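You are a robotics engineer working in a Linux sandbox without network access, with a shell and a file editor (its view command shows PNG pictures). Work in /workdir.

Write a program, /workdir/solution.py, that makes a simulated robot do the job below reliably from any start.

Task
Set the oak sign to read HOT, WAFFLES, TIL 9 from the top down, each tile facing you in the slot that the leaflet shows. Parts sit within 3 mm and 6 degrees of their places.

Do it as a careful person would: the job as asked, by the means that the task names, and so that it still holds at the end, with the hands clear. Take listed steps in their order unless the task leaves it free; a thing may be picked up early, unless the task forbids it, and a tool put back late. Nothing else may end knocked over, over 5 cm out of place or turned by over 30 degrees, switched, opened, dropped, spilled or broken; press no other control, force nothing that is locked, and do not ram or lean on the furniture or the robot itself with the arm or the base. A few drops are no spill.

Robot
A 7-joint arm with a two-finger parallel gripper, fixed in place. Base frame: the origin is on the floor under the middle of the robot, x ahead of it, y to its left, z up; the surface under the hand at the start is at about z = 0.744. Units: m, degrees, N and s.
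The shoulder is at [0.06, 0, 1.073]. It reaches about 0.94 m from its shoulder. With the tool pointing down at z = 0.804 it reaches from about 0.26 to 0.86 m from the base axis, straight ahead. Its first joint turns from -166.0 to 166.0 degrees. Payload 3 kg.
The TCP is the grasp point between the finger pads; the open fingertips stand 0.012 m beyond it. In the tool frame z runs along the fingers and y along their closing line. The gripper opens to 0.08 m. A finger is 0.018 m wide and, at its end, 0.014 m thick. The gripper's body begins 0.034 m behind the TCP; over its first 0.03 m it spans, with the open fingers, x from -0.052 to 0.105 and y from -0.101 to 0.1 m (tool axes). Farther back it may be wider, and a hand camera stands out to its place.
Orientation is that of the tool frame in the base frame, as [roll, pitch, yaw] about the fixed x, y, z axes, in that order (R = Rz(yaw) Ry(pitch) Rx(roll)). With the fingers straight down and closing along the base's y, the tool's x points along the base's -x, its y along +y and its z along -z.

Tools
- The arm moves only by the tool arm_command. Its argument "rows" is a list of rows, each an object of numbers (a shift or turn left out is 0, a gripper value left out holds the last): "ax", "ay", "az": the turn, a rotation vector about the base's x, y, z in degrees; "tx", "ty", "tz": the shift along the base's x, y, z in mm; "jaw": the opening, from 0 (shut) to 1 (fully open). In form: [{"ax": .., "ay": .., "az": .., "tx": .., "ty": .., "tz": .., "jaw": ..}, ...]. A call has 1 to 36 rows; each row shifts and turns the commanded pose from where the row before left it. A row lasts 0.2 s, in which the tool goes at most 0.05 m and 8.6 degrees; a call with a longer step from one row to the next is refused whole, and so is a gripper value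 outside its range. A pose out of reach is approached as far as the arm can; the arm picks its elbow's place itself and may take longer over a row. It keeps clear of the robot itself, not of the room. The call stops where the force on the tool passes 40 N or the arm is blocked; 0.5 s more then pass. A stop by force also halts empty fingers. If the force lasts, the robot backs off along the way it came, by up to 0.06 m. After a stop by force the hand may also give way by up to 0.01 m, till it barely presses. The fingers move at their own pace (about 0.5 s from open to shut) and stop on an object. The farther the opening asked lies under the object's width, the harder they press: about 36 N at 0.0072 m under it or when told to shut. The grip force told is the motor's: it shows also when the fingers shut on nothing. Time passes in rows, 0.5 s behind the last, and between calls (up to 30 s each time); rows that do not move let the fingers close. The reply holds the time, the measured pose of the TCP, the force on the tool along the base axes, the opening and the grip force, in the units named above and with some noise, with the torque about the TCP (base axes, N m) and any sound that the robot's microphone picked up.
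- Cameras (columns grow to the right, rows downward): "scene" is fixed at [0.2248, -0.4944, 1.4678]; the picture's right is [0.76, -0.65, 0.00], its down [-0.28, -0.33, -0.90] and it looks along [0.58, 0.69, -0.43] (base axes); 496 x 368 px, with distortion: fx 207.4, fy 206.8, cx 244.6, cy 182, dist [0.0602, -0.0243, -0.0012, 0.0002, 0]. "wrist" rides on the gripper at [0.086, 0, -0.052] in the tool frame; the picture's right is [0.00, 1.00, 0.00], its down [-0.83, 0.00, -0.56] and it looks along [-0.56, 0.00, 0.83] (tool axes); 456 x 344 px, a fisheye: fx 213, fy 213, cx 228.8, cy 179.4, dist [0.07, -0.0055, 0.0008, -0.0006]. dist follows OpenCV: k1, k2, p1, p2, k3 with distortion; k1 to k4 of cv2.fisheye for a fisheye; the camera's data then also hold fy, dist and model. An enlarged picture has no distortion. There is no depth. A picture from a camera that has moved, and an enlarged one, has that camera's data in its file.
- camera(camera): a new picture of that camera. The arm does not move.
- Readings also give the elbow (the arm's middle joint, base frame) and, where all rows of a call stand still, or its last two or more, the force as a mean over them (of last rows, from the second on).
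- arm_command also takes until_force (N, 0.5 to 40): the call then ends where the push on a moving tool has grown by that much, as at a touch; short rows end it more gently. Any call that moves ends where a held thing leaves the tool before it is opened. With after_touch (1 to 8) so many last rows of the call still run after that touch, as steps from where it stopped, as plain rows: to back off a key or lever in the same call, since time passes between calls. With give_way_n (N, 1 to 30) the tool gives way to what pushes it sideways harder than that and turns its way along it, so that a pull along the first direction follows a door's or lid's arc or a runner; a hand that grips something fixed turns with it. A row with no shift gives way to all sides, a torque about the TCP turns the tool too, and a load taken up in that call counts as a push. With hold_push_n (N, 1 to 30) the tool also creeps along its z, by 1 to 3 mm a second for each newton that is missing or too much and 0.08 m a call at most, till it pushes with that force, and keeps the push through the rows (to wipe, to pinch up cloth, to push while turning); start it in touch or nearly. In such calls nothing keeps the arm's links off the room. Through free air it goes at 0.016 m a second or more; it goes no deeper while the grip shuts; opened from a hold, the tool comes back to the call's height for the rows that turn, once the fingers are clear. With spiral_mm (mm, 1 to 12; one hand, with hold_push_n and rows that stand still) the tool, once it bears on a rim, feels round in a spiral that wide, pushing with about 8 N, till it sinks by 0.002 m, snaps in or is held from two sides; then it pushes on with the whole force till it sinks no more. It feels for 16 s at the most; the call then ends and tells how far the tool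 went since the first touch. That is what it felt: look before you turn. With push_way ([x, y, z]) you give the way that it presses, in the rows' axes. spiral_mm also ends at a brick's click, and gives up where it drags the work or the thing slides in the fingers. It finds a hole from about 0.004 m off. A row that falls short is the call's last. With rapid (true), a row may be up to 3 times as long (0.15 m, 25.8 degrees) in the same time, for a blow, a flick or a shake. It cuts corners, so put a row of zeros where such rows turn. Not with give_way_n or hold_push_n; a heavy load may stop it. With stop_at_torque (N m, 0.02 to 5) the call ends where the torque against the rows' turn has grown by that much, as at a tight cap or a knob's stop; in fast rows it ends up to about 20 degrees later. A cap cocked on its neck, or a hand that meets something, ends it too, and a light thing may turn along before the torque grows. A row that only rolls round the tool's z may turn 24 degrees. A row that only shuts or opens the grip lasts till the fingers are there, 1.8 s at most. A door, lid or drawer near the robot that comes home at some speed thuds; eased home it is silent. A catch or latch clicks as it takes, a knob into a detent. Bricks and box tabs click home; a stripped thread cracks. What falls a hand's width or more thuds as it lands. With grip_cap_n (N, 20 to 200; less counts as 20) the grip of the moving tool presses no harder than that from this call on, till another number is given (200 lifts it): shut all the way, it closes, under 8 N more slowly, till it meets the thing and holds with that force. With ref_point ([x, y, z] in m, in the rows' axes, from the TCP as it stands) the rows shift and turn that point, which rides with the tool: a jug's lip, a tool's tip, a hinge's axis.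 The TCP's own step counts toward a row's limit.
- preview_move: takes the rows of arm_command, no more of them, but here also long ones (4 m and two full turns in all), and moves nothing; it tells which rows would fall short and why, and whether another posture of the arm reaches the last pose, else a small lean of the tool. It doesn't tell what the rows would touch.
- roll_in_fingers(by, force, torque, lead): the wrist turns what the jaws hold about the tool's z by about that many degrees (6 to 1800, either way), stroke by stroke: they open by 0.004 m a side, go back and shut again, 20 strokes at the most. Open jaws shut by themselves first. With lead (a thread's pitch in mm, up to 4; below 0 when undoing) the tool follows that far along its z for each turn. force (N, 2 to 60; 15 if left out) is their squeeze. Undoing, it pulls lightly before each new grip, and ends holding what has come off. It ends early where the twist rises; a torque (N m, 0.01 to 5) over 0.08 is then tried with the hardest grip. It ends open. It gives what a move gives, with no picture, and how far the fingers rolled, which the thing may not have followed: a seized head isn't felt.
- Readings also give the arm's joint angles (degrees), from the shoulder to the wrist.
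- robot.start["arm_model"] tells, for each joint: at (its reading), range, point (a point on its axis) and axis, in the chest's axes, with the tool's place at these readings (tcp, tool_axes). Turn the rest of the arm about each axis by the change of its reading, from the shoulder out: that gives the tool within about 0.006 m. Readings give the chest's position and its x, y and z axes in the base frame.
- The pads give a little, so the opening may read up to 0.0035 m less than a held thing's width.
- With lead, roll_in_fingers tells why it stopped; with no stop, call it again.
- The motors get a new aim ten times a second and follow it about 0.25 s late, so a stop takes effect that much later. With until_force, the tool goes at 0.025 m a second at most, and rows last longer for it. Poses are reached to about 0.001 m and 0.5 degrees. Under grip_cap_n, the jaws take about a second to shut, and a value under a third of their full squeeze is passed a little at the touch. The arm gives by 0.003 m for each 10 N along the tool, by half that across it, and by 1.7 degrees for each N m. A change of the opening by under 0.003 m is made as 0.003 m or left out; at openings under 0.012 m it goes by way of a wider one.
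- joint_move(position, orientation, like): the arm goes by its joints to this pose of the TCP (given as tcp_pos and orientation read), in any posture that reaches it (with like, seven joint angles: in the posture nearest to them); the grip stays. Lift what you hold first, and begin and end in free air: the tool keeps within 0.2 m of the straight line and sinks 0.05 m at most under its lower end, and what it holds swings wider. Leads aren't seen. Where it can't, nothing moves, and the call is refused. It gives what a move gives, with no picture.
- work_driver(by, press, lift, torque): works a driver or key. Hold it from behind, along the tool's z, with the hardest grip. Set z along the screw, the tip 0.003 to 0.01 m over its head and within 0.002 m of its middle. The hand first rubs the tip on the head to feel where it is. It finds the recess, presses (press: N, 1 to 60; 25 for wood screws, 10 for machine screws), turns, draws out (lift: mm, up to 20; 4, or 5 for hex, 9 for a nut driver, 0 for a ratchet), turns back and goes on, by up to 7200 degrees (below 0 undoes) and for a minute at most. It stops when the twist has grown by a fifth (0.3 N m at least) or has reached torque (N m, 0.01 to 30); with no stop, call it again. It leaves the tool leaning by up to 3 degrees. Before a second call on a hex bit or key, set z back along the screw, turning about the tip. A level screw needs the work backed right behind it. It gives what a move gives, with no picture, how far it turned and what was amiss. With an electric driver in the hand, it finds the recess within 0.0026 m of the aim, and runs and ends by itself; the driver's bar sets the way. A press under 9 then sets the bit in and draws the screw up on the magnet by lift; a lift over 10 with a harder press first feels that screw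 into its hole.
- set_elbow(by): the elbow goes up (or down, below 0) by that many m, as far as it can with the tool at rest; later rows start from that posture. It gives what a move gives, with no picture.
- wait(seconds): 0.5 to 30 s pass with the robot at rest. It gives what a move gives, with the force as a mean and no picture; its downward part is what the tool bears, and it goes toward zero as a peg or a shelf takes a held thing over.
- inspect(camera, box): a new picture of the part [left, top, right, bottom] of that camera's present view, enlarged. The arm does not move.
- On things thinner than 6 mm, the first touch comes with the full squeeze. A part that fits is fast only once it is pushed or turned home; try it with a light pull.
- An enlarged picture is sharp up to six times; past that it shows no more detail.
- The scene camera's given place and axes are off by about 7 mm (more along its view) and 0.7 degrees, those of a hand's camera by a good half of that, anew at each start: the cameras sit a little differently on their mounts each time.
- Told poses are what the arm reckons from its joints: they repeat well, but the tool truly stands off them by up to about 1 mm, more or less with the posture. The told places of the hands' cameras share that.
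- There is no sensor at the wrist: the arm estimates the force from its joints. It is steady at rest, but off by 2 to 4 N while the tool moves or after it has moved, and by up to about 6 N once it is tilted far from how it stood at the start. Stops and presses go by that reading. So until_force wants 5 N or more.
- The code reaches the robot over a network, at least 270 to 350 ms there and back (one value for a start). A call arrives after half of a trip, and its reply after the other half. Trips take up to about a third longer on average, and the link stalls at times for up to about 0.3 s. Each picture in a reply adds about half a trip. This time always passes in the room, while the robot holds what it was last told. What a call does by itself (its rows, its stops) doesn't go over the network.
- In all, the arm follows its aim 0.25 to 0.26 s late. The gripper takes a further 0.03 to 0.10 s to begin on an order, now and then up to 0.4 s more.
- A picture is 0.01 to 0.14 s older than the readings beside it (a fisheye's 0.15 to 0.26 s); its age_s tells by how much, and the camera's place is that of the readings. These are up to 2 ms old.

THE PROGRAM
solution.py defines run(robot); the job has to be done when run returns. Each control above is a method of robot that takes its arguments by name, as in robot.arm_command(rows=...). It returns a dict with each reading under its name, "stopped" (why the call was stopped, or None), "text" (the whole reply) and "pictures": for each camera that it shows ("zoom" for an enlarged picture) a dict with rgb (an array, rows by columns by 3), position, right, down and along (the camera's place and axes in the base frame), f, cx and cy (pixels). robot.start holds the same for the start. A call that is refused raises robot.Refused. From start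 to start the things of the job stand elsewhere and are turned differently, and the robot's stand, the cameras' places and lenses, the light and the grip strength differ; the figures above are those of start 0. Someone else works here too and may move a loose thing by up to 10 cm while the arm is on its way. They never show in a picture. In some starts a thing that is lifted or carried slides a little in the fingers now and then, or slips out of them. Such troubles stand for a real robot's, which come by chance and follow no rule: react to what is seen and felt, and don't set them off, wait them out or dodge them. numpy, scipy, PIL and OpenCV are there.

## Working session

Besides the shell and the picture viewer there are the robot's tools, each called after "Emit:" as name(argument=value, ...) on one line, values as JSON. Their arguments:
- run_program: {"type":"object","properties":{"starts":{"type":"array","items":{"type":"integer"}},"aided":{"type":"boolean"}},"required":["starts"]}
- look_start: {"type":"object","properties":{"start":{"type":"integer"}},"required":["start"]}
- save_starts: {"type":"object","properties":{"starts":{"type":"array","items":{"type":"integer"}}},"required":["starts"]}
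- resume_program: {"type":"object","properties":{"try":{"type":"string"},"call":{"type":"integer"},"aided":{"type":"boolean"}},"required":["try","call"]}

Start 0 reads:
time_s: 0.0
tcp_pos: [0.3976, 0.2783, 1.088]
orientation: [-180.0, 0.0, -180.0]
ft_force: [0.0, 0.0, 0.0]
wrist_torque: [0.0, 0.0, 0.0]
width: 0.0799
grasp_force: 0.0
joint angles: [38.0, -19.8, 1.4, 137.2, 0.5, 62.7, 39.1]
elbow: [0.0362, -0.017, 1.3979]
chest position: [-0.0001, -0.0, 1.0731]
chest axes: [[1.0, 0.0, 0.0], [0.0, 1.0, 0.0], [0.0, 0.0, 1.0]]
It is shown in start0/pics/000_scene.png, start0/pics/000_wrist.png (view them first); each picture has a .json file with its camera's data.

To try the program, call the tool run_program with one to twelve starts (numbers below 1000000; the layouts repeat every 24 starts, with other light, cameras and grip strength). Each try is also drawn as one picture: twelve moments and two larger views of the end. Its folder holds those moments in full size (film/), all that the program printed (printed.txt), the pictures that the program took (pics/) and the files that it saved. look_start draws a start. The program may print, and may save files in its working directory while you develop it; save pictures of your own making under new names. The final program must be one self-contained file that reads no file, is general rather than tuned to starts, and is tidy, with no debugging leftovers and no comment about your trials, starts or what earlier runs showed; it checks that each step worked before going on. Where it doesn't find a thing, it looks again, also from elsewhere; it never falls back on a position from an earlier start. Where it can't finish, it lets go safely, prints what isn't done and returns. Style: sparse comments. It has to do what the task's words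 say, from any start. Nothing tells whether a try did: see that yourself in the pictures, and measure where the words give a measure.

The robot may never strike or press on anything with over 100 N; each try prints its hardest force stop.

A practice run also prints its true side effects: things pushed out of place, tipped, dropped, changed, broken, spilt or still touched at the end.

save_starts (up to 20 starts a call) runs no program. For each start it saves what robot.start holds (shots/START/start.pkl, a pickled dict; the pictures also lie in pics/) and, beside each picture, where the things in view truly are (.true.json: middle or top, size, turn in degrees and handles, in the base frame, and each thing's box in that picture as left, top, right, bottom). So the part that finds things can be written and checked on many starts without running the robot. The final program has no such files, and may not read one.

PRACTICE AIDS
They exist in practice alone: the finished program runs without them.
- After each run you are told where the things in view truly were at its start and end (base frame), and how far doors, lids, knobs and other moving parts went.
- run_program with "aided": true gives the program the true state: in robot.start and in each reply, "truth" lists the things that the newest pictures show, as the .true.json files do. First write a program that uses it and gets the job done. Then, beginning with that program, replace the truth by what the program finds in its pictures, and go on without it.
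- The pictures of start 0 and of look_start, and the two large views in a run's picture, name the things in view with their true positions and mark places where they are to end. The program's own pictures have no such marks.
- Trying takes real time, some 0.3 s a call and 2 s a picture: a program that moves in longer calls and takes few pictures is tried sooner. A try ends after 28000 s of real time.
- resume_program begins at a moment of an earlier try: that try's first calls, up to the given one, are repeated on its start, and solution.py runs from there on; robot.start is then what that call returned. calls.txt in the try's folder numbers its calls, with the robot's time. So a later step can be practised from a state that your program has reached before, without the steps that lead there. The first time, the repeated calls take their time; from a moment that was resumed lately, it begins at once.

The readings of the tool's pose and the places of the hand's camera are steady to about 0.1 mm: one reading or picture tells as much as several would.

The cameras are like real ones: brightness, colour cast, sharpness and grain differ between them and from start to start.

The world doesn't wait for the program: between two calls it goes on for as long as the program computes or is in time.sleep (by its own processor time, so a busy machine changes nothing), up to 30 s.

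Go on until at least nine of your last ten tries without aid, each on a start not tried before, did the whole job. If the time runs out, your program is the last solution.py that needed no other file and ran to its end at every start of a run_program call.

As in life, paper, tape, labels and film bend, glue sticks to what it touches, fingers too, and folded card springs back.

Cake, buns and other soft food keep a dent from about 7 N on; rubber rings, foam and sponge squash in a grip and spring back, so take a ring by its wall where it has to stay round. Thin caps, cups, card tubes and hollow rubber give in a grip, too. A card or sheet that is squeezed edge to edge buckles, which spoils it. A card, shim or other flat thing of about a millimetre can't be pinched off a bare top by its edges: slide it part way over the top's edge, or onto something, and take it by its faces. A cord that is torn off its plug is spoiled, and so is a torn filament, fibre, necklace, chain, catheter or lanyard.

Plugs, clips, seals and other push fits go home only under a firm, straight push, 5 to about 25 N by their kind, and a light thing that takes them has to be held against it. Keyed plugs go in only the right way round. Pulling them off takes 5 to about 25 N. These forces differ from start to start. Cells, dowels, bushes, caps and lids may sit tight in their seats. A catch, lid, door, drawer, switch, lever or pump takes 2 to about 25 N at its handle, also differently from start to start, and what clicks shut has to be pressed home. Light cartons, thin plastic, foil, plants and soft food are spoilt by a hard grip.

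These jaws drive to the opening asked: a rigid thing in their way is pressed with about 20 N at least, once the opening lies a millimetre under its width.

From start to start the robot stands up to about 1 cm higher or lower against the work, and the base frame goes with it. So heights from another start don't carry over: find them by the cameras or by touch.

```bash
cd /workdir; ls -laR . | head -50; cat start0/pics/*.json; nproc; python -V
```

```text
.:
total 16
drwxr-xr-x  4 agent agent 4096 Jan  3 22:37 .
drwxr-xr-x 22 root  root  4096 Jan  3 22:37 ..
drwxr-xr-x  2 agent agent 4096 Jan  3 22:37 pics
drwxr-xr-x  3 agent agent 4096 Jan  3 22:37 start0

./pics:
total 8
drwxr-xr-x 2 agent agent 4096 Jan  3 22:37 .
drwxr-xr-x 4 agent agent 4096 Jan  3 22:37 ..

./start0:
total 12
drwxr-xr-x 3 agent agent 4096 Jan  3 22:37 .
drwxr-xr-x 4 agent agent 4096 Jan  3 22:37 ..
drwxr-xr-x 2 agent agent 4096 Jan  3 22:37 pics

./start0/pics:
total 568
drwxr-xr-x 2 agent agent   4096 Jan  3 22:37 .
drwxr-xr-x 3 agent agent   4096 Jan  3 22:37 ..
-rw-r--r-- 1 agent agent    277 Jan  1  1970 000_scene.json
-rw-r--r-- 1 agent agent 312240 Jan  1  1970 000_scene.png
-rw-r--r-- 1 agent agent    262 Jan  1  1970 000_wrist.json
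-rw-r--r-- 1 agent agent 246941 Jan  1  1970 000_wrist.png
{"position": [0.2248, -0.4944, 1.4678], "right": [0.7626, -0.6469, 0.0], "down": [-0.2762, -0.3256, -0.9043], "along": [0.585, 0.6896, -0.4269], "f": 207.4, "cx": 244.6, "cy": 182.0, "fy": 206.8, "dist": [0.0602, -0.0243, -0.0012, 0.0002, 0], "model": "radial", "age_s": 0.091}{"position": [0.3113, 0.2763, 1.1396], "right": [-0.0, 1.0, 0.0002], "down": [0.8272, -0.0, 0.562], "along": [0.562, 0.0001, -0.8272], "f": 213.0, "cx": 228.8, "cy": 179.4, "fy": 213.0, "dist": [0.07, -0.0055, 0.0008, -0.0006], "model": "fisheye", "age_s": 0.17}2
Python 3.13.15
```

View /workdir/start0/pics/000_scene.png

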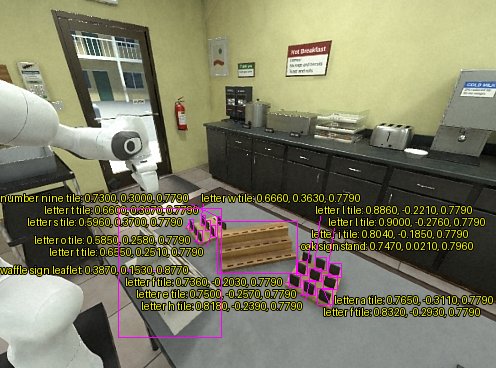

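View /workdir/start0/pics/000_wrist.png

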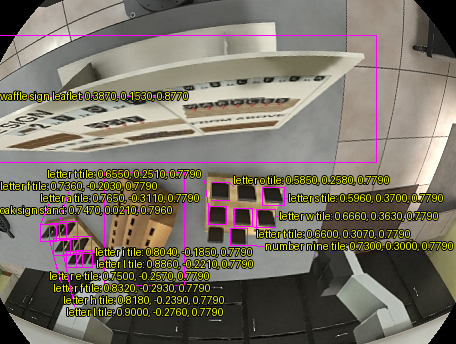

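Emit:
save_starts(starts=[0,1,2,3,4,5,6,7,8,9,10,11,12,13,14,15,16,17,18,19])

```text
shots/0: start.pkl, pics/000_scene.true.json, pics/000_wrist.true.json
shots/1: start.pkl, pics/000_scene.true.json, pics/000_wrist.true.json
shots/2: start.pkl, pics/000_scene.true.json, pics/000_wrist.true.json
shots/3: start.pkl, pics/000_scene.true.json, pics/000_wrist.true.json
shots/4: start.pkl, pics/000_scene.true.json, pics/000_wrist.true.json
shots/5: start.pkl, pics/000_scene.true.json, pics/000_wrist.true.json
shots/6: start.pkl, pics/000_scene.true.json, pics/000_wrist.true.json
shots/7: start.pkl, pics/000_scene.true.json, pics/000_wrist.true.json
shots/8: start.pkl, pics/000_scene.true.json, pics/000_wrist.true.json
shots/9: start.pkl, pics/000_scene.true.json, pics/000_wrist.true.json
shots/10: start.pkl, pics/000_scene.true.json, pics/000_wrist.true.json
shots/11: start.pkl, pics/000_scene.true.json, pics/000_wrist.true.json
shots/12: start.pkl, pics/000_scene.true.json, pics/000_wrist.true.json
shots/13: start.pkl, pics/000_scene.true.json, pics/000_wrist.true.json
shots/14: start.pkl, pics/000_scene.true.json, pics/000_wrist.true.json
shots/15: start.pkl, pics/000_scene.true.json, pics/000_wrist.true.json
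shots/16: start.pkl, pics/000_scene.true.json, pics/000_wrist.true.json
shots/17: start.pkl, pics/000_scene.true.json, pics/000_wrist.true.json
shots/18: start.pkl, pics/000_scene.true.json, pics/000_wrist.true.json
shots/19: start.pkl, pics/000_scene.true.json, pics/000_wrist.true.json
```

Emit:
look_start(start=1)

```text
time_s: 0.0
tcp_pos: [0.1599, -0.5237, 1.0506]
orientation: [180.0, 0.0, 180.0]
ft_force: [0.0, 0.0, 0.0]
wrist_torque: [0.0, 0.0, 0.0]
width: 0.0799
grasp_force: 0.1
joint angles: [-79.1, -1.2, -0.1, 123.2, 0.0, 58.1, -79.2]
elbow: [0.0739, -0.0742, 1.3911]
chest position: [-0.0001, -0.0001, 1.0729]
chest axes: [[1.0, 0.0, 0.0], [0.0, 1.0, 0.0], [0.0, 0.0, 1.0]]
pictures: runs/002_start1/pics/000_scene.png, runs/002_start1/pics/000_wrist.png
```

```bash
cd /workdir; cat shots/0/pics/000_scene.true.json; echo; python -c "
import pickle
d=pickle.load(open('shots/0/start.pkl','rb'))
for k,v in d.items():
    if k=='pictures':
        for c,p in v.items(): print(c,{a:(b if a!='rgb' else b.shape) for a,b in p.items()})
    else: print(k,v)
"; ls shots/0/pics runs/*
```

```text
{"time_s": 0.0, "things": [{"name": "oak sign stand", "centre": [0.747, 0.021, 0.796], "size": [0.336, 0.15, 0.104], "yaw": -27.0, "tilt": 0, "foot_top_z": [0.744, 0.848], "box": [217, 221, 297, 273]}, {"name": "letter a tile", "centre": [0.765, -0.311, 0.779], "size": [0.038, 0.007, 0.059], "yaw": 105.0, "tilt": 0, "foot_top_z": [0.75, 0.809], "box": [317, 288, 332, 304]}, {"name": "letter e tile", "centre": [0.75, -0.257, 0.779], "size": [0.038, 0.007, 0.059], "yaw": 105.0, "tilt": 0, "foot_top_z": [0.75, 0.809], "box": [303, 280, 315, 295]}, {"name": "letter f tile", "centre": [0.736, -0.203, 0.779], "size": [0.038, 0.007, 0.059], "yaw": 105.0, "tilt": 0, "foot_top_z": [0.75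, 0.809], "box": [289, 273, 300, 287]}, {"name": "letter f tile", "centre": [0.832, -0.293, 0.779], "size": [0.038, 0.007, 0.059], "yaw": 105.0, "tilt": 0, "foot_top_z": [0.75, 0.809], "box": [323, 275, 337, 289]}, {"name": "letter h tile", "centre": [0.818, -0.239, 0.779], "size": [0.038, 0.007, 0.059], "yaw": 105.0, "tilt": 0, "foot_top_z": [0.75, 0.809], "box": [309, 268, 321, 281]}, {"name": "letter i tile", "centre": [0.804, -0.185, 0.779], "size": [0.038, 0.007, 0.059], "yaw": 105.0, "tilt": 0, "foot_top_z": [0.75, 0.809], "box": [296, 261, 307, 275]}, {"name": "letter l tile", "centre": [0.9, -0.276, 0.779], "size": [0.038, 0.007, 0.059], "yaw": 105.0, "tilt": 0, "foot_top_z": [0.75, 0.809], "box": [328, 263, 341, 277]}, {"name": "letter l tile", "centre": [0.886, -0.221, 0.779], "size": [0.038, 0.007, 0.059], "yaw": 105.0, "tilt": 0, "foot_top_z": [0.75, 0.809], "box": [315, 257, 326, 270]}, {"name": "letter o tile", "centre": [0.585, 0.258, 0.779], "size": [0.038, 0.007, 0.059], "yaw": 84.0, "tilt": 0, "foot_top_z": [0.75, 0.809], "box": [197, 230, 202, 242]}, {"name": "letter s tile", "centre": [0.596, 0.37, 0.779], "size": [0.038, 0.007, 0.059], "yaw": 84.0, "tilt": 0, "foot_top_z": [0.75, 0.809], "box": [189, 219, 193, 230]}, {"name": "letter t tile", "centre": [0.655, 0.251, 0.779], "size": [0.038, 0.007, 0.059], "yaw": 84.0, "tilt": 0, "foot_top_z": [0.75, 0.809], "box": [210, 225, 215, 236]}, {"name": "letter t tile", "centre": [0.66, 0.307, 0.779], "size": [0.038, 0.007, 0.059], "yaw": 84.0, "tilt": 0, "foot_top_z": [0.75, 0.809], "box": [205, 220, 210, 230]}, {"name": "letter w tile", "centre": [0.666, 0.363, 0.779], "size": [0.038, 0.007, 0.059], "yaw": 84.0, "tilt": 0, "foot_top_z": [0.75, 0.809], "box": [201, 215, 205, 225]}, {"name": "number nine tile",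 "centre": [0.73, 0.3, 0.779], "size": [0.038, 0.007, 0.059], "yaw": 84.0, "tilt": 0, "foot_top_z": [0.75, 0.809], "box": [217, 216, 221, 225]}, {"name": "waffle sign leaflet", "centre": [0.387, 0.153, 0.877], "size": [0.42, 0.193, 0.265], "yaw": 96.0, "tilt": 0, "foot_top_z": [0.744, 1.009], "box": [118, 208, 221, 337]}]}
stopped None
text time_s: 0.0
tcp_pos: [0.3976, 0.2783, 1.088]
orientation: [-180.0, 0.0, -180.0]
ft_force: [0.0, 0.0, 0.0]
wrist_torque: [0.0, 0.0, 0.0]
width: 0.0799
grasp_force: 0.0
joint angles: [38.0, -19.8, 1.4, 137.2, 0.5, 62.7, 39.1]
elbow: [0.0362, -0.017, 1.3979]
chest position: [-0.0001, -0.0, 1.0731]
chest axes: [[1.0, 0.0, 0.0], [0.0, 1.0, 0.0], [0.0, 0.0, 1.0]]
time_s 0.0
tcp_pos [0.3976, 0.2783, 1.088]
orientation [-180.0, 0.0, -180.0]
ft_force [0.0, 0.0, 0.0]
wrist_torque [0.0, 0.0, 0.0]
width 0.0799
grasp_force 0.0
joint angles [38.0, -19.8, 1.4, 137.2, 0.5, 62.7, 39.1]
elbow [0.0362, -0.017, 1.3979]
chest position [-0.0001, -0.0, 1.0731]
chest axes [[1.0, 0.0, 0.0], [0.0, 1.0, 0.0], [0.0, 0.0, 1.0]]
scene {'position': array([ 0.2248, -0.4944,  1.4678]), 'right': array([ 0.7626, -0.6469,  0.    ]), 'down': array([-0.2762, -0.3256, -0.9043]), 'along': array([ 0.585 ,  0.6896, -0.4269]), 'f': 207.4, 'cx': 244.6, 'cy': 182.0, 'fy': 206.8, 'dist': array([ 0.0602, -0.0243, -0.0012,  0.0002,  0.    ]), 'model': 'radial', 'age_s': 0.091, 'rgb': (368, 496, 3)}
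wrist {'position': array([0.3113, 0.2763, 1.1396]), 'right': array([-0.e+00,  1.e+00,  2.e-04]), 'down': array([ 0.8272, -0.    ,  0.562 ]), 'along': array([ 5.620e-01,  1.000e-04, -8.272e-01]), 'f': 213.0, 'cx': 228.8, 'cy': 179.4, 'fy': 213.0, 'dist': array([ 0.07  , -0.0055,  0.0008, -0.0006]), 'model': 'fisheye', 'age_s': 0.17, 'rgb': (344, 456, 3)}
arm_model {'at': [38.01, -19.81, 1.38, 137.17, 0.54, 62.67, 39.09], 'range': [[-164.0, 164.0], [-99.0, 99.0], [-164.0, 164.0], [6.0, 174.0], [-164.0, 164.0], [-33.0, 179.0], [-209.0, 119.0]], 'point': [[0.06, 0.0, 0.0], [0.06, 0.0, 0.0], [-0.0244, -0.066, 0.2973], [0.0355, -0.0166, 0.3252], [0.3292, 0.2228, 0.2221], [0.3292, 0.2228, 0.2221], [0.3975, 0.2783, 0.115]], 'axis': [[0.0, 0.0, 1.0], [-0.6158, 0.7879, 0.0], [-0.2671, -0.2087, 0.9408], [-0.6336, 0.7736, -0.0082], [0.6895, 0.5598, -0.4595], [-0.6302, 0.7764, 0.0002], [-0.0005, -0.0001, -1.0]], 'slides': [False, False, False, False, False, False, False], 'tcp': [0.3975, 0.2783, 0.015], 'tool_axes': [[-1.0, 0.0005, 0.0005], [0.0005, 1.0, -0.0001], [-0.0005, -0.0001, -1.0]]}
runs/002_start1:
pics

shots/0/pics:
000_scene.json
000_scene.png
000_scene.true.json
000_wrist.json
000_wrist.png
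000_wrist.true.json
```

View /workdir/runs/002_start1/pics/000_scene.png

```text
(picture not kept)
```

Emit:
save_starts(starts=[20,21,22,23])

```text
shots/20: start.pkl, pics/000_scene.true.json, pics/000_wrist.true.json
shots/21: start.pkl, pics/000_scene.true.json, pics/000_wrist.true.json
shots/22: start.pkl, pics/000_scene.true.json, pics/000_wrist.true.json
shots/23: start.pkl, pics/000_scene.true.json, pics/000_wrist.true.json
```

```bash
cd /workdir; cat > lay.py <<'E'
import json,pickle,numpy as np,cv2
from PIL import Image
for s in range(24):
    d=pickle.load(open(f'shots/{s}/start.pkl','rb'))
    T={}
    for c in('scene','wrist'):
        for t in json.load(open(f'shots/{s}/pics/000_{c}.true.json'))['things']:
            T[(t['name'],tuple(t['centre']))]=t
    print('---',s,'tcp',d['tcp_pos'],d['orientation'],'cam',d['pictures']['scene']['position'],d['pictures']['scene']['f'],d['pictures']['scene']['rgb'].shape, d['pictures']['wrist']['f'],d['pictures']['wrist']['rgb'].shape,d['pictures']['wrist'].get('model'))
    tl=[]
    for (n,c),t in T.items():
        if 'tile' in n: tl.append(f"{n.split()[1]}({c[0]:.2f},{c[1]:.2f},{t['yaw']:.0f})")
        else: print('  ',n,c,t['size'],t['yaw'],t['foot_top_z'],{k:v for k,v in t.items() if k not in('name','centre','size','yaw','tilt','foot_top_z','box')})
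    print('  ',len(tl),' '.join(tl))
for c in('scene','wrist'):
  for k in range(2):
    ims=[cv2.resize(np.array(Image.open(f'shots/{s}/pics/000_{c}.png').convert('RGB')),(496,368)) for s in range(k*12,k*12+12)]
    Image.fromarray(np.vstack([np.hstack(ims[i*4:i*4+4]) for i in range(3)])).save(f'pics/m_{c}{k}.png')
E
python lay.py
```

```text
--- 0 tcp [0.3976, 0.2783, 1.088] [-180.0, 0.0, -180.0] cam [ 0.2248 -0.4944  1.4678] 207.4 (368, 496, 3) 213.0 (344, 456, 3) fisheye
   oak sign stand (0.747, 0.021, 0.796) [0.336, 0.15, 0.104] -27.0 [0.744, 0.848] {}
   waffle sign leaflet (0.387, 0.153, 0.877) [0.42, 0.193, 0.265] 96.0 [0.744, 1.009] {}
   14 a(0.77,-0.31,105) e(0.75,-0.26,105) f(0.74,-0.20,105) f(0.83,-0.29,105) h(0.82,-0.24,105) i(0.80,-0.18,105) l(0.90,-0.28,105) l(0.89,-0.22,105) o(0.58,0.26,84) s(0.60,0.37,84) t(0.66,0.25,84) t(0.66,0.31,84) w(0.67,0.36,84) nine(0.73,0.30,84)
--- 1 tcp [0.1599, -0.5237, 1.0506] [180.0, 0.0, 180.0] cam [0.3993 0.4939 1.4697] 227.2 (368, 496, 3) 213.0 (344, 456, 3) fisheye
   oak sign stand (0.494, -0.316, 0.8) [0.336, 0.15, 0.104] 178.0 [0.748, 0.852] {}
   15 a(0.81,-0.08,-121) e(0.78,-0.12,-121) f(0.75,-0.17,-121) f(0.75,-0.04,-121) h(0.72,-0.09,-121) i(0.69,-0.14,-121) l(0.69,-0.01,-121) l(0.66,-0.05,-121) o(0.40,-0.56,-134) s(0.32,-0.64,-134) t(0.34,-0.51,-134) t(0.31,-0.55,-134) w(0.27,-0.59,-134) nine(0.26,-0.51,-134) six(0.29,-0.47,-134)
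--- 2 tcp [0.3851, -0.275, 1.08] [-180.0, 0.0, 180.0] cam [ 0.4033 -0.6475  1.4692] 234.7 (368, 496, 3) 213.0 (344, 456, 3) fisheye
   oak sign stand (0.671, -0.229, 0.801) [0.336, 0.15, 0.104] -98.0 [0.749, 0.853] {}
   waffle sign leaflet (0.403, 0.097, 0.882) [0.42, 0.193, 0.265] 85.0 [0.749, 1.014] {}
   14 a(0.57,-0.57,75) e(0.58,-0.51,75) f(0.59,-0.46,75) f(0.63,-0.59,75) h(0.65,-0.53,75) i(0.66,-0.48,75) l(0.70,-0.60,75) l(0.72,-0.55,75) o(0.62,0.05,104) s(0.60,0.16,104) t(0.69,0.07,104) t(0.68,0.13,104) w(0.67,0.18,104) nine(0.75,0.14,104)
--- 3 tcp [0.3617, 0.3135, 1.116] [-180.0, 0.0, -180.0] cam [0.2241 0.649  1.2987] 185.7 (368, 496, 3) 213.0 (344, 456, 3) fisheye
   oak sign stand (0.57, 0.518, 0.79) [0.336, 0.15, 0.104] 105.0 [0.738, 0.842] {}
   waffle sign leaflet (0.15, 0.49, 0.871) [0.42, 0.193, 0.265] 128.0 [0.738, 1.004] {}
   14 a(0.74,0.11,161) e(0.69,0.13,161) f(0.63,0.15,161) f(0.76,0.18,161) h(0.71,0.19,161) i(0.66,0.21,161) l(0.79,0.24,161) l(0.73,0.26,161) o(0.33,0.62,158) s(0.22,0.66,158) t(0.35,0.68,158) t(0.30,0.70,158) w(0.25,0.72,158) nine(0.33,0.77,158)
--- 4 tcp [0.1361, 0.4467, 1.0519] [-180.0, 0.0, 180.0] cam [0.052  0.6474 1.2932] 191.6 (368, 496, 3) 213.0 (344, 456, 3) fisheye
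   oak sign stand (0.339, 0.665, 0.785) [0.336, 0.15, 0.104] -127.0 [0.733, 0.837] {}
   15 a(0.17,0.87,-57) e(0.20,0.82,-57) f(0.23,0.77,-57) f(0.11,0.83,-57) h(0.14,0.78,-57) i(0.17,0.74,-57) l(0.05,0.79,-57) l(0.08,0.74,-57) o(0.61,0.57,-79) s(0.63,0.47,-79) t(0.54,0.56,-79) t(0.55,0.51,-79) w(0.56,0.45,-79) nine(0.48,0.49,-79) m(0.11,0.70,-57)
--- 5 tcp [0.4524, 0.0114, 1.0391] [179.9, -0.2, 179.9] cam [0.4009 0.6465 1.4588] 185.9 (368, 496, 3) 213.0 (344, 456, 3) fisheye
   oak sign stand (0.409, 0.336, 0.791) [0.336, 0.15, 0.104] 73.0 [0.739, 0.843] {}
   15 a(0.28,0.83,-32) e(0.32,0.80,-32) f(0.37,0.77,-32) f(0.24,0.77,-32) h(0.29,0.74,-32) i(0.33,0.71,-32) l(0.20,0.71,-32) l(0.25,0.68,-32) o(0.64,0.29,-21) s(0.74,0.25,-21) t(0.61,0.23,-21) t(0.66,0.21,-21) w(0.72,0.19,-21) nine(0.64,0.14,-21) six(0.59,0.16,-21)
--- 6 tcp [0.5013, 0.081, 1.0429] [180.0, 0.0, 179.9] cam [0.2228 0.4983 1.4646] 221.2 (368, 496, 3) 213.0 (344, 456, 3) fisheye
   oak sign stand (0.58, 0.545, 0.797) [0.336, 0.15, 0.104] -127.0 [0.745, 0.849] {}
   15 a(0.73,0.22,123) e(0.70,0.27,123) f(0.67,0.31,123) f(0.79,0.26,123) h(0.76,0.30,123) i(0.73,0.35,123) l(0.85,0.29,123) l(0.82,0.34,123) o(0.37,0.66,157) s(0.27,0.70,157) t(0.40,0.72,157) t(0.35,0.74,157) w(0.30,0.77,157) nine(0.38,0.81,157) holder(0.76,0.30,123)
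--- 7 tcp [0.4585, 0.1778, 1.0607] [180.0, 0.0, -179.9] cam [ 0.2241 -0.4956  1.4694] 253.2 (368, 496, 3) 213.0 (344, 456, 3) fisheye
   oak sign stand (0.751, 0.008, 0.8) [0.336, 0.15, 0.104] -93.0 [0.748, 0.852] {}
   15 a(1.04,-0.01,-172) e(0.99,-0.02,-172) f(0.93,-0.03,-172) f(1.03,0.06,-172) h(0.98,0.05,-172) i(0.92,0.04,-172) l(1.02,0.13,-172) l(0.97,0.12,-172) o(0.50,0.07,-160) s(0.40,0.03,-160) t(0.48,0.14,-160) t(0.42,0.12,-160) w(0.37,0.10,-160) nine(0.40,0.18,-160) six(0.45,0.20,-160)
--- 8 tcp [0.5139, -0.0511, 1.0282] [180.0, 0.0, 180.0] cam [ 0.0572 -0.6476  1.2946] 210.1 (368, 496, 3) 213.0 (344, 456, 3) fisheye
   oak sign stand (0.718, -0.22, 0.782) [0.336, 0.15, 0.104] 150.0 [0.73, 0.834] {}
   waffle sign leaflet (0.376, -0.022, 0.863) [0.42, 0.193, 0.265] 86.0 [0.73, 0.996] {}
   14 a(0.55,-0.52,55) e(0.58,-0.47,55) f(0.61,-0.43,55) f(0.61,-0.56,55) h(0.64,-0.51,55) i(0.67,-0.47,55) l(0.66,-0.60,55) l(0.70,-0.55,55) o(0.62,0.05,70) s(0.66,0.16,70) t(0.69,0.03,70) t(0.70,0.08,70) w(0.72,0.14,70) nine(0.77,0.06,70)
--- 9 tcp [0.3651, 0.1536, 1.0753] [-180.0, 0.0, 180.0] cam [0.4006 0.4984 1.4564] 185.7 (368, 496, 3) 213.0 (344, 456, 3) fisheye
   oak sign stand (0.229, 0.504, 0.789) [0.336, 0.15, 0.104] -145.0 [0.737, 0.841] {}
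   15 a(0.04,0.78,-18) e(0.10,0.76,-18) f(0.15,0.74,-18) f(0.02,0.71,-18) h(0.07,0.69,-18) i(0.13,0.68,-18) l(-0.00,0.64,-18) l(0.05,0.63,-18) o(0.54,0.50,-67) s(0.59,0.40,-67) t(0.48,0.47,-67) t(0.50,0.42,-67) w(0.52,0.37,-67) nine(0.44,0.39,-67) six(0.42,0.44,-67)
--- 10 tcp [0.3958, -0.1773, 1.0773] [-180.0, 0.0, -180.0] cam [0.4037 0.6442 1.4684] 216.0 (368, 496, 3) 213.0 (344, 456, 3) fisheye
   oak sign stand (0.769, -0.146, 0.797) [0.336, 0.15, 0.104] -16.0 [0.745, 0.849] {}
   waffle sign leaflet (0.42, -0.038, 0.878) [0.42, 0.193, 0.265] 104.0 [0.745, 1.011] {}
   14 a(0.55,-0.46,85) e(0.55,-0.40,85) f(0.56,-0.35,85) f(0.62,-0.46,85) h(0.62,-0.41,85) i(0.63,-0.35,85) l(0.69,-0.47,85) l(0.69,-0.41,85) o(0.68,0.05,73) s(0.71,0.15,73) t(0.75,0.03,73) t(0.76,0.08,73) w(0.78,0.13,73) nine(0.83,0.06,73)
--- 11 tcp [0.3875, 0.1343, 1.0749] [180.0, -0.2, -180.0] cam [0.0529 0.6464 1.4682] 210.3 (368, 496, 3) 213.0 (344, 456, 3) fisheye
   oak sign stand (0.585, 0.461, 0.799) [0.336, 0.15, 0.104] -21.0 [0.747, 0.851] {}
   waffle sign leaflet (0.241, 0.378, 0.88) [0.42, 0.193, 0.265] 122.0 [0.747, 1.013] {}
   14 a(0.75,0.15,106) e(0.74,0.21,106) f(0.72,0.26,106) f(0.82,0.17,106) h(0.80,0.23,106) i(0.79,0.28,106) l(0.89,0.19,106) l(0.87,0.25,106) o(0.35,0.61,133) s(0.27,0.69,133) t(0.40,0.65,133) t(0.36,0.69,133) w(0.32,0.73,133) nine(0.41,0.74,133)
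--- 12 tcp [0.447, -0.0417, 1.0656] [179.9, -0.1, 179.9] cam [0.2217 0.4943 1.3019] 199.7 (368, 496, 3) 213.0 (344, 456, 3) fisheye
   oak sign stand (0.795, -0.059, 0.792) [0.336, 0.15, 0.104] 93.0 [0.74, 0.844] {}
   waffle sign leaflet (0.514, 0.173, 0.873) [0.42, 0.193, 0.265] 106.0 [0.74, 1.006] {}
   14 a(0.66,-0.45,116) e(0.63,-0.40,116) f(0.60,-0.35,116) f(0.72,-0.42,116) h(0.69,-0.37,116) i(0.67,-0.32,116) l(0.78,-0.39,116) l(0.76,-0.34,116) o(0.74,0.18,119) s(0.69,0.27,119) t(0.80,0.21,119) t(0.77,0.26,119) w(0.75,0.31,119) nine(0.84,0.29,119)
--- 13 tcp [0.2787, 0.3969, 1.129] [-180.0, 0.0, -180.0] cam [0.3998 0.647  1.4661] 229.4 (368, 496, 3) 213.0 (344, 456, 3) fisheye
   oak sign stand (0.522, 0.325, 0.798) [0.336, 0.15, 0.104] -105.0 [0.746, 0.85] {}
   15 a(0.26,0.64,-12) e(0.32,0.62,-12) f(0.37,0.61,-12) f(0.25,0.57,-12) h(0.30,0.56,-12) i(0.35,0.54,-12) l(0.23,0.50,-12) l(0.29,0.49,-12) o(0.73,0.20,-58) s(0.79,0.10,-58) t(0.67,0.16,-58) t(0.70,0.11,-58) w(0.73,0.06,-58) nine(0.64,0.07,-58) m(0.34,0.47,-12)
--- 14 tcp [0.4241, -0.2523, 1.0973] [-180.0, -0.1, 179.9] cam [0.221  0.6444 1.4654] 211.1 (368, 496, 3) 213.0 (344, 456, 3) fisheye
   oak sign stand (0.811, -0.038, 0.796) [0.336, 0.15, 0.104] 54.0 [0.744, 0.848] {}
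   14 a(0.65,-0.42,81) e(0.66,-0.36,81) f(0.67,-0.31,81) f(0.72,-0.43,81) h(0.73,-0.37,81) i(0.73,-0.32,81) l(0.79,-0.44,81) l(0.80,-0.38,81) o(0.69,0.23,124) s(0.63,0.32,124) t(0.75,0.26,124) t(0.72,0.31,124) w(0.69,0.36,124) nine(0.77,0.35,124)
--- 15 tcp [0.3908, -0.2894, 1.0913] [179.9, 0.0, -180.0] cam [0.3981 0.4955 1.464 ] 197.2 (368, 496, 3) 213.0 (344, 456, 3) fisheye
   oak sign stand (0.765, -0.115, 0.795) [0.336, 0.15, 0.104] 176.0 [0.743, 0.847] {}
   15 a(0.45,-0.36,48) e(0.49,-0.32,48) f(0.53,-0.28,48) f(0.51,-0.41,48) h(0.54,-0.36,48) i(0.58,-0.32,48) l(0.56,-0.45,48) l(0.59,-0.41,48) o(0.62,0.21,68) s(0.66,0.31,68) t(0.68,0.18,68) t(0.70,0.23,68) w(0.72,0.28,68) nine(0.77,0.21,68) holder(0.54,-0.36,48)
--- 16 tcp [0.3916, 0.2869, 1.0411] [180.0, 0.0, -180.0] cam [0.0549 0.6504 1.4648] 195.2 (368, 496, 3) 213.0 (344, 456, 3) fisheye
   oak sign stand (0.586, 0.588, 0.796) [0.336, 0.15, 0.104] 46.0 [0.744, 0.848] {}
   waffle sign leaflet (0.216, 0.453, 0.877) [0.42, 0.193, 0.265] 144.0 [0.744, 1.009] {}
   14 a(0.68,0.25,104) e(0.67,0.31,104) f(0.65,0.36,104) f(0.75,0.27,104) h(0.73,0.32,104) i(0.72,0.38,104) l(0.81,0.29,104) l(0.80,0.34,104) o(0.33,0.65,130) s(0.26,0.73,130) t(0.38,0.69,130) t(0.35,0.73,130) w(0.31,0.78,130) nine(0.40,0.78,130)
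--- 17 tcp [0.4762, -0.0925, 1.0465] [180.0, -0.1, 180.0] cam [0.2243 0.6461 1.303 ] 212.2 (368, 496, 3) 213.0 (344, 456, 3) fisheye
   oak sign stand (0.673, 0.375, 0.793) [0.336, 0.15, 0.104] 52.0 [0.741, 0.845] {}
   14 a(0.81,0.09,156) e(0.76,0.11,156) f(0.71,0.13,156) f(0.84,0.15,156) h(0.79,0.17,156) i(0.74,0.19,156) l(0.87,0.21,156) l(0.82,0.23,156) o(0.51,0.54,136) s(0.43,0.62,136) t(0.56,0.59,136) t(0.52,0.63,136) w(0.48,0.67,136) nine(0.56,0.68,136)
--- 18 tcp [0.3726, 0.3775, 1.0362] [-180.0, 0.0, -180.0] cam [0.4012 0.6467 1.3043] 221.7 (368, 496, 3) 213.0 (344, 456, 3) fisheye
   oak sign stand (0.706, 0.46, 0.796) [0.336, 0.15, 0.104] 21.0 [0.744, 0.848] {}
   waffle sign leaflet (0.311, 0.366, 0.877) [0.42, 0.193, 0.265] 147.0 [0.744, 1.01] {}
   14 a(0.85,0.09,167) e(0.79,0.10,167) f(0.74,0.11,167) f(0.86,0.15,167) h(0.81,0.17,167) i(0.76,0.18,167) l(0.88,0.22,167) l(0.82,0.24,167) o(0.44,0.56,114) s(0.39,0.67,114) t(0.50,0.59,114) t(0.48,0.65,114) w(0.46,0.70,114) nine(0.54,0.67,114)
--- 19 tcp [0.076, 0.3893, 1.0689] [-180.0, 0.0, -180.0] cam [0.0516 0.6475 1.45  ] 247.3 (368, 496, 3) 213.0 (344, 456, 3) fisheye
   oak sign stand (0.609, 0.453, 0.782) [0.336, 0.15, 0.104] -124.0 [0.73, 0.834] {}
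   waffle sign leaflet (0.164, 0.419, 0.863) [0.42, 0.193, 0.265] 130.0 [0.73, 0.996] {}
   14 a(0.74,0.18,116) e(0.72,0.23,116) f(0.69,0.28,116) f(0.81,0.21,116) h(0.78,0.26,116) i(0.76,0.32,116) l(0.87,0.24,116) l(0.84,0.29,116) o(0.37,0.59,151) s(0.27,0.65,151) t(0.41,0.66,151) t(0.36,0.68,151) w(0.31,0.71,151) nine(0.39,0.74,151)
--- 20 tcp [0.391, 0.2528, 1.0192] [-179.9, 0.0, 180.0] cam [0.4014 0.6471 1.301 ] 185.7 (368, 496, 3) 213.0 (344, 456, 3) fisheye
   oak sign stand (0.621, 0.441, 0.793) [0.336, 0.15, 0.104] -7.0 [0.741, 0.845] {}
   waffle sign leaflet (0.272, 0.334, 0.874) [0.42, 0.193, 0.265] 142.0 [0.741, 1.006] {}
   14 a(0.76,0.03,140) e(0.72,0.07,140) f(0.68,0.10,140) f(0.81,0.09,140) h(0.76,0.12,140) i(0.72,0.16,140) l(0.85,0.14,140) l(0.81,0.17,140) o(0.37,0.57,133) s(0.29,0.65,133) t(0.42,0.61,133) t(0.38,0.66,133) w(0.34,0.70,133) nine(0.43,0.70,133)
--- 21 tcp [0.174, 0.4437, 1.0109] [179.9, 0.0, 180.0] cam [0.3969 0.6479 1.2965] 201.0 (368, 496, 3) 213.0 (344, 456, 3) fisheye
   oak sign stand (0.224, 0.63, 0.788) [0.336, 0.15, 0.104] -114.0 [0.736, 0.84] {}
   15 a(0.04,0.85,-57) e(0.07,0.81,-57) f(0.11,0.76,-57) f(-0.01,0.81,-57) h(0.02,0.77,-57) i(0.05,0.72,-57) l(-0.07,0.78,-57) l(-0.04,0.73,-57) o(0.43,0.52,-24) s(0.53,0.48,-24) t(0.40,0.46,-24) t(0.45,0.44,-24) w(0.50,0.41,-24) nine(0.42,0.37,-24) six(0.37,0.40,-24)
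--- 22 tcp [0.2833, -0.3994, 1.1115] [179.9, 0.0, -180.0] cam [ 0.3999 -0.4965  1.4548] 201.5 (368, 496, 3) 213.0 (344, 456, 3) fisheye
   oak sign stand (0.801, -0.136, 0.787) [0.336, 0.15, 0.104] -15.0 [0.735, 0.839] {}
   14 a(0.46,-0.48,49) e(0.50,-0.44,49) f(0.54,-0.39,49) f(0.51,-0.52,49) h(0.55,-0.48,49) i(0.59,-0.44,49) l(0.57,-0.57,49) l(0.60,-0.53,49) o(0.70,0.04,101) s(0.68,0.15,101) t(0.77,0.06,101) t(0.76,0.11,101) w(0.75,0.17,101) nine(0.83,0.12,101)
--- 23 tcp [0.3632, 0.3217, 1.0375] [179.9, -0.1, 179.8] cam [0.401  0.4936 1.3082] 227.6 (368, 496, 3) 213.0 (344, 456, 3) fisheye
   oak sign stand (0.817, -0.025, 0.798) [0.336, 0.15, 0.104] 5.0 [0.746, 0.85] {}
   waffle sign leaflet (0.393, 0.229, 0.878) [0.42, 0.193, 0.265] 89.0 [0.746, 1.011] {}
   14 a(0.57,-0.32,87) e(0.57,-0.26,87) f(0.58,-0.21,87) f(0.64,-0.32,87) h(0.65,-0.27,87) i(0.65,-0.21,87) l(0.71,-0.33,87) l(0.71,-0.27,87) o(0.58,0.14,78) s(0.60,0.25,78) t(0.65,0.12,78) t(0.66,0.18,78) w(0.67,0.23,78) nine(0.73,0.17,78)
```

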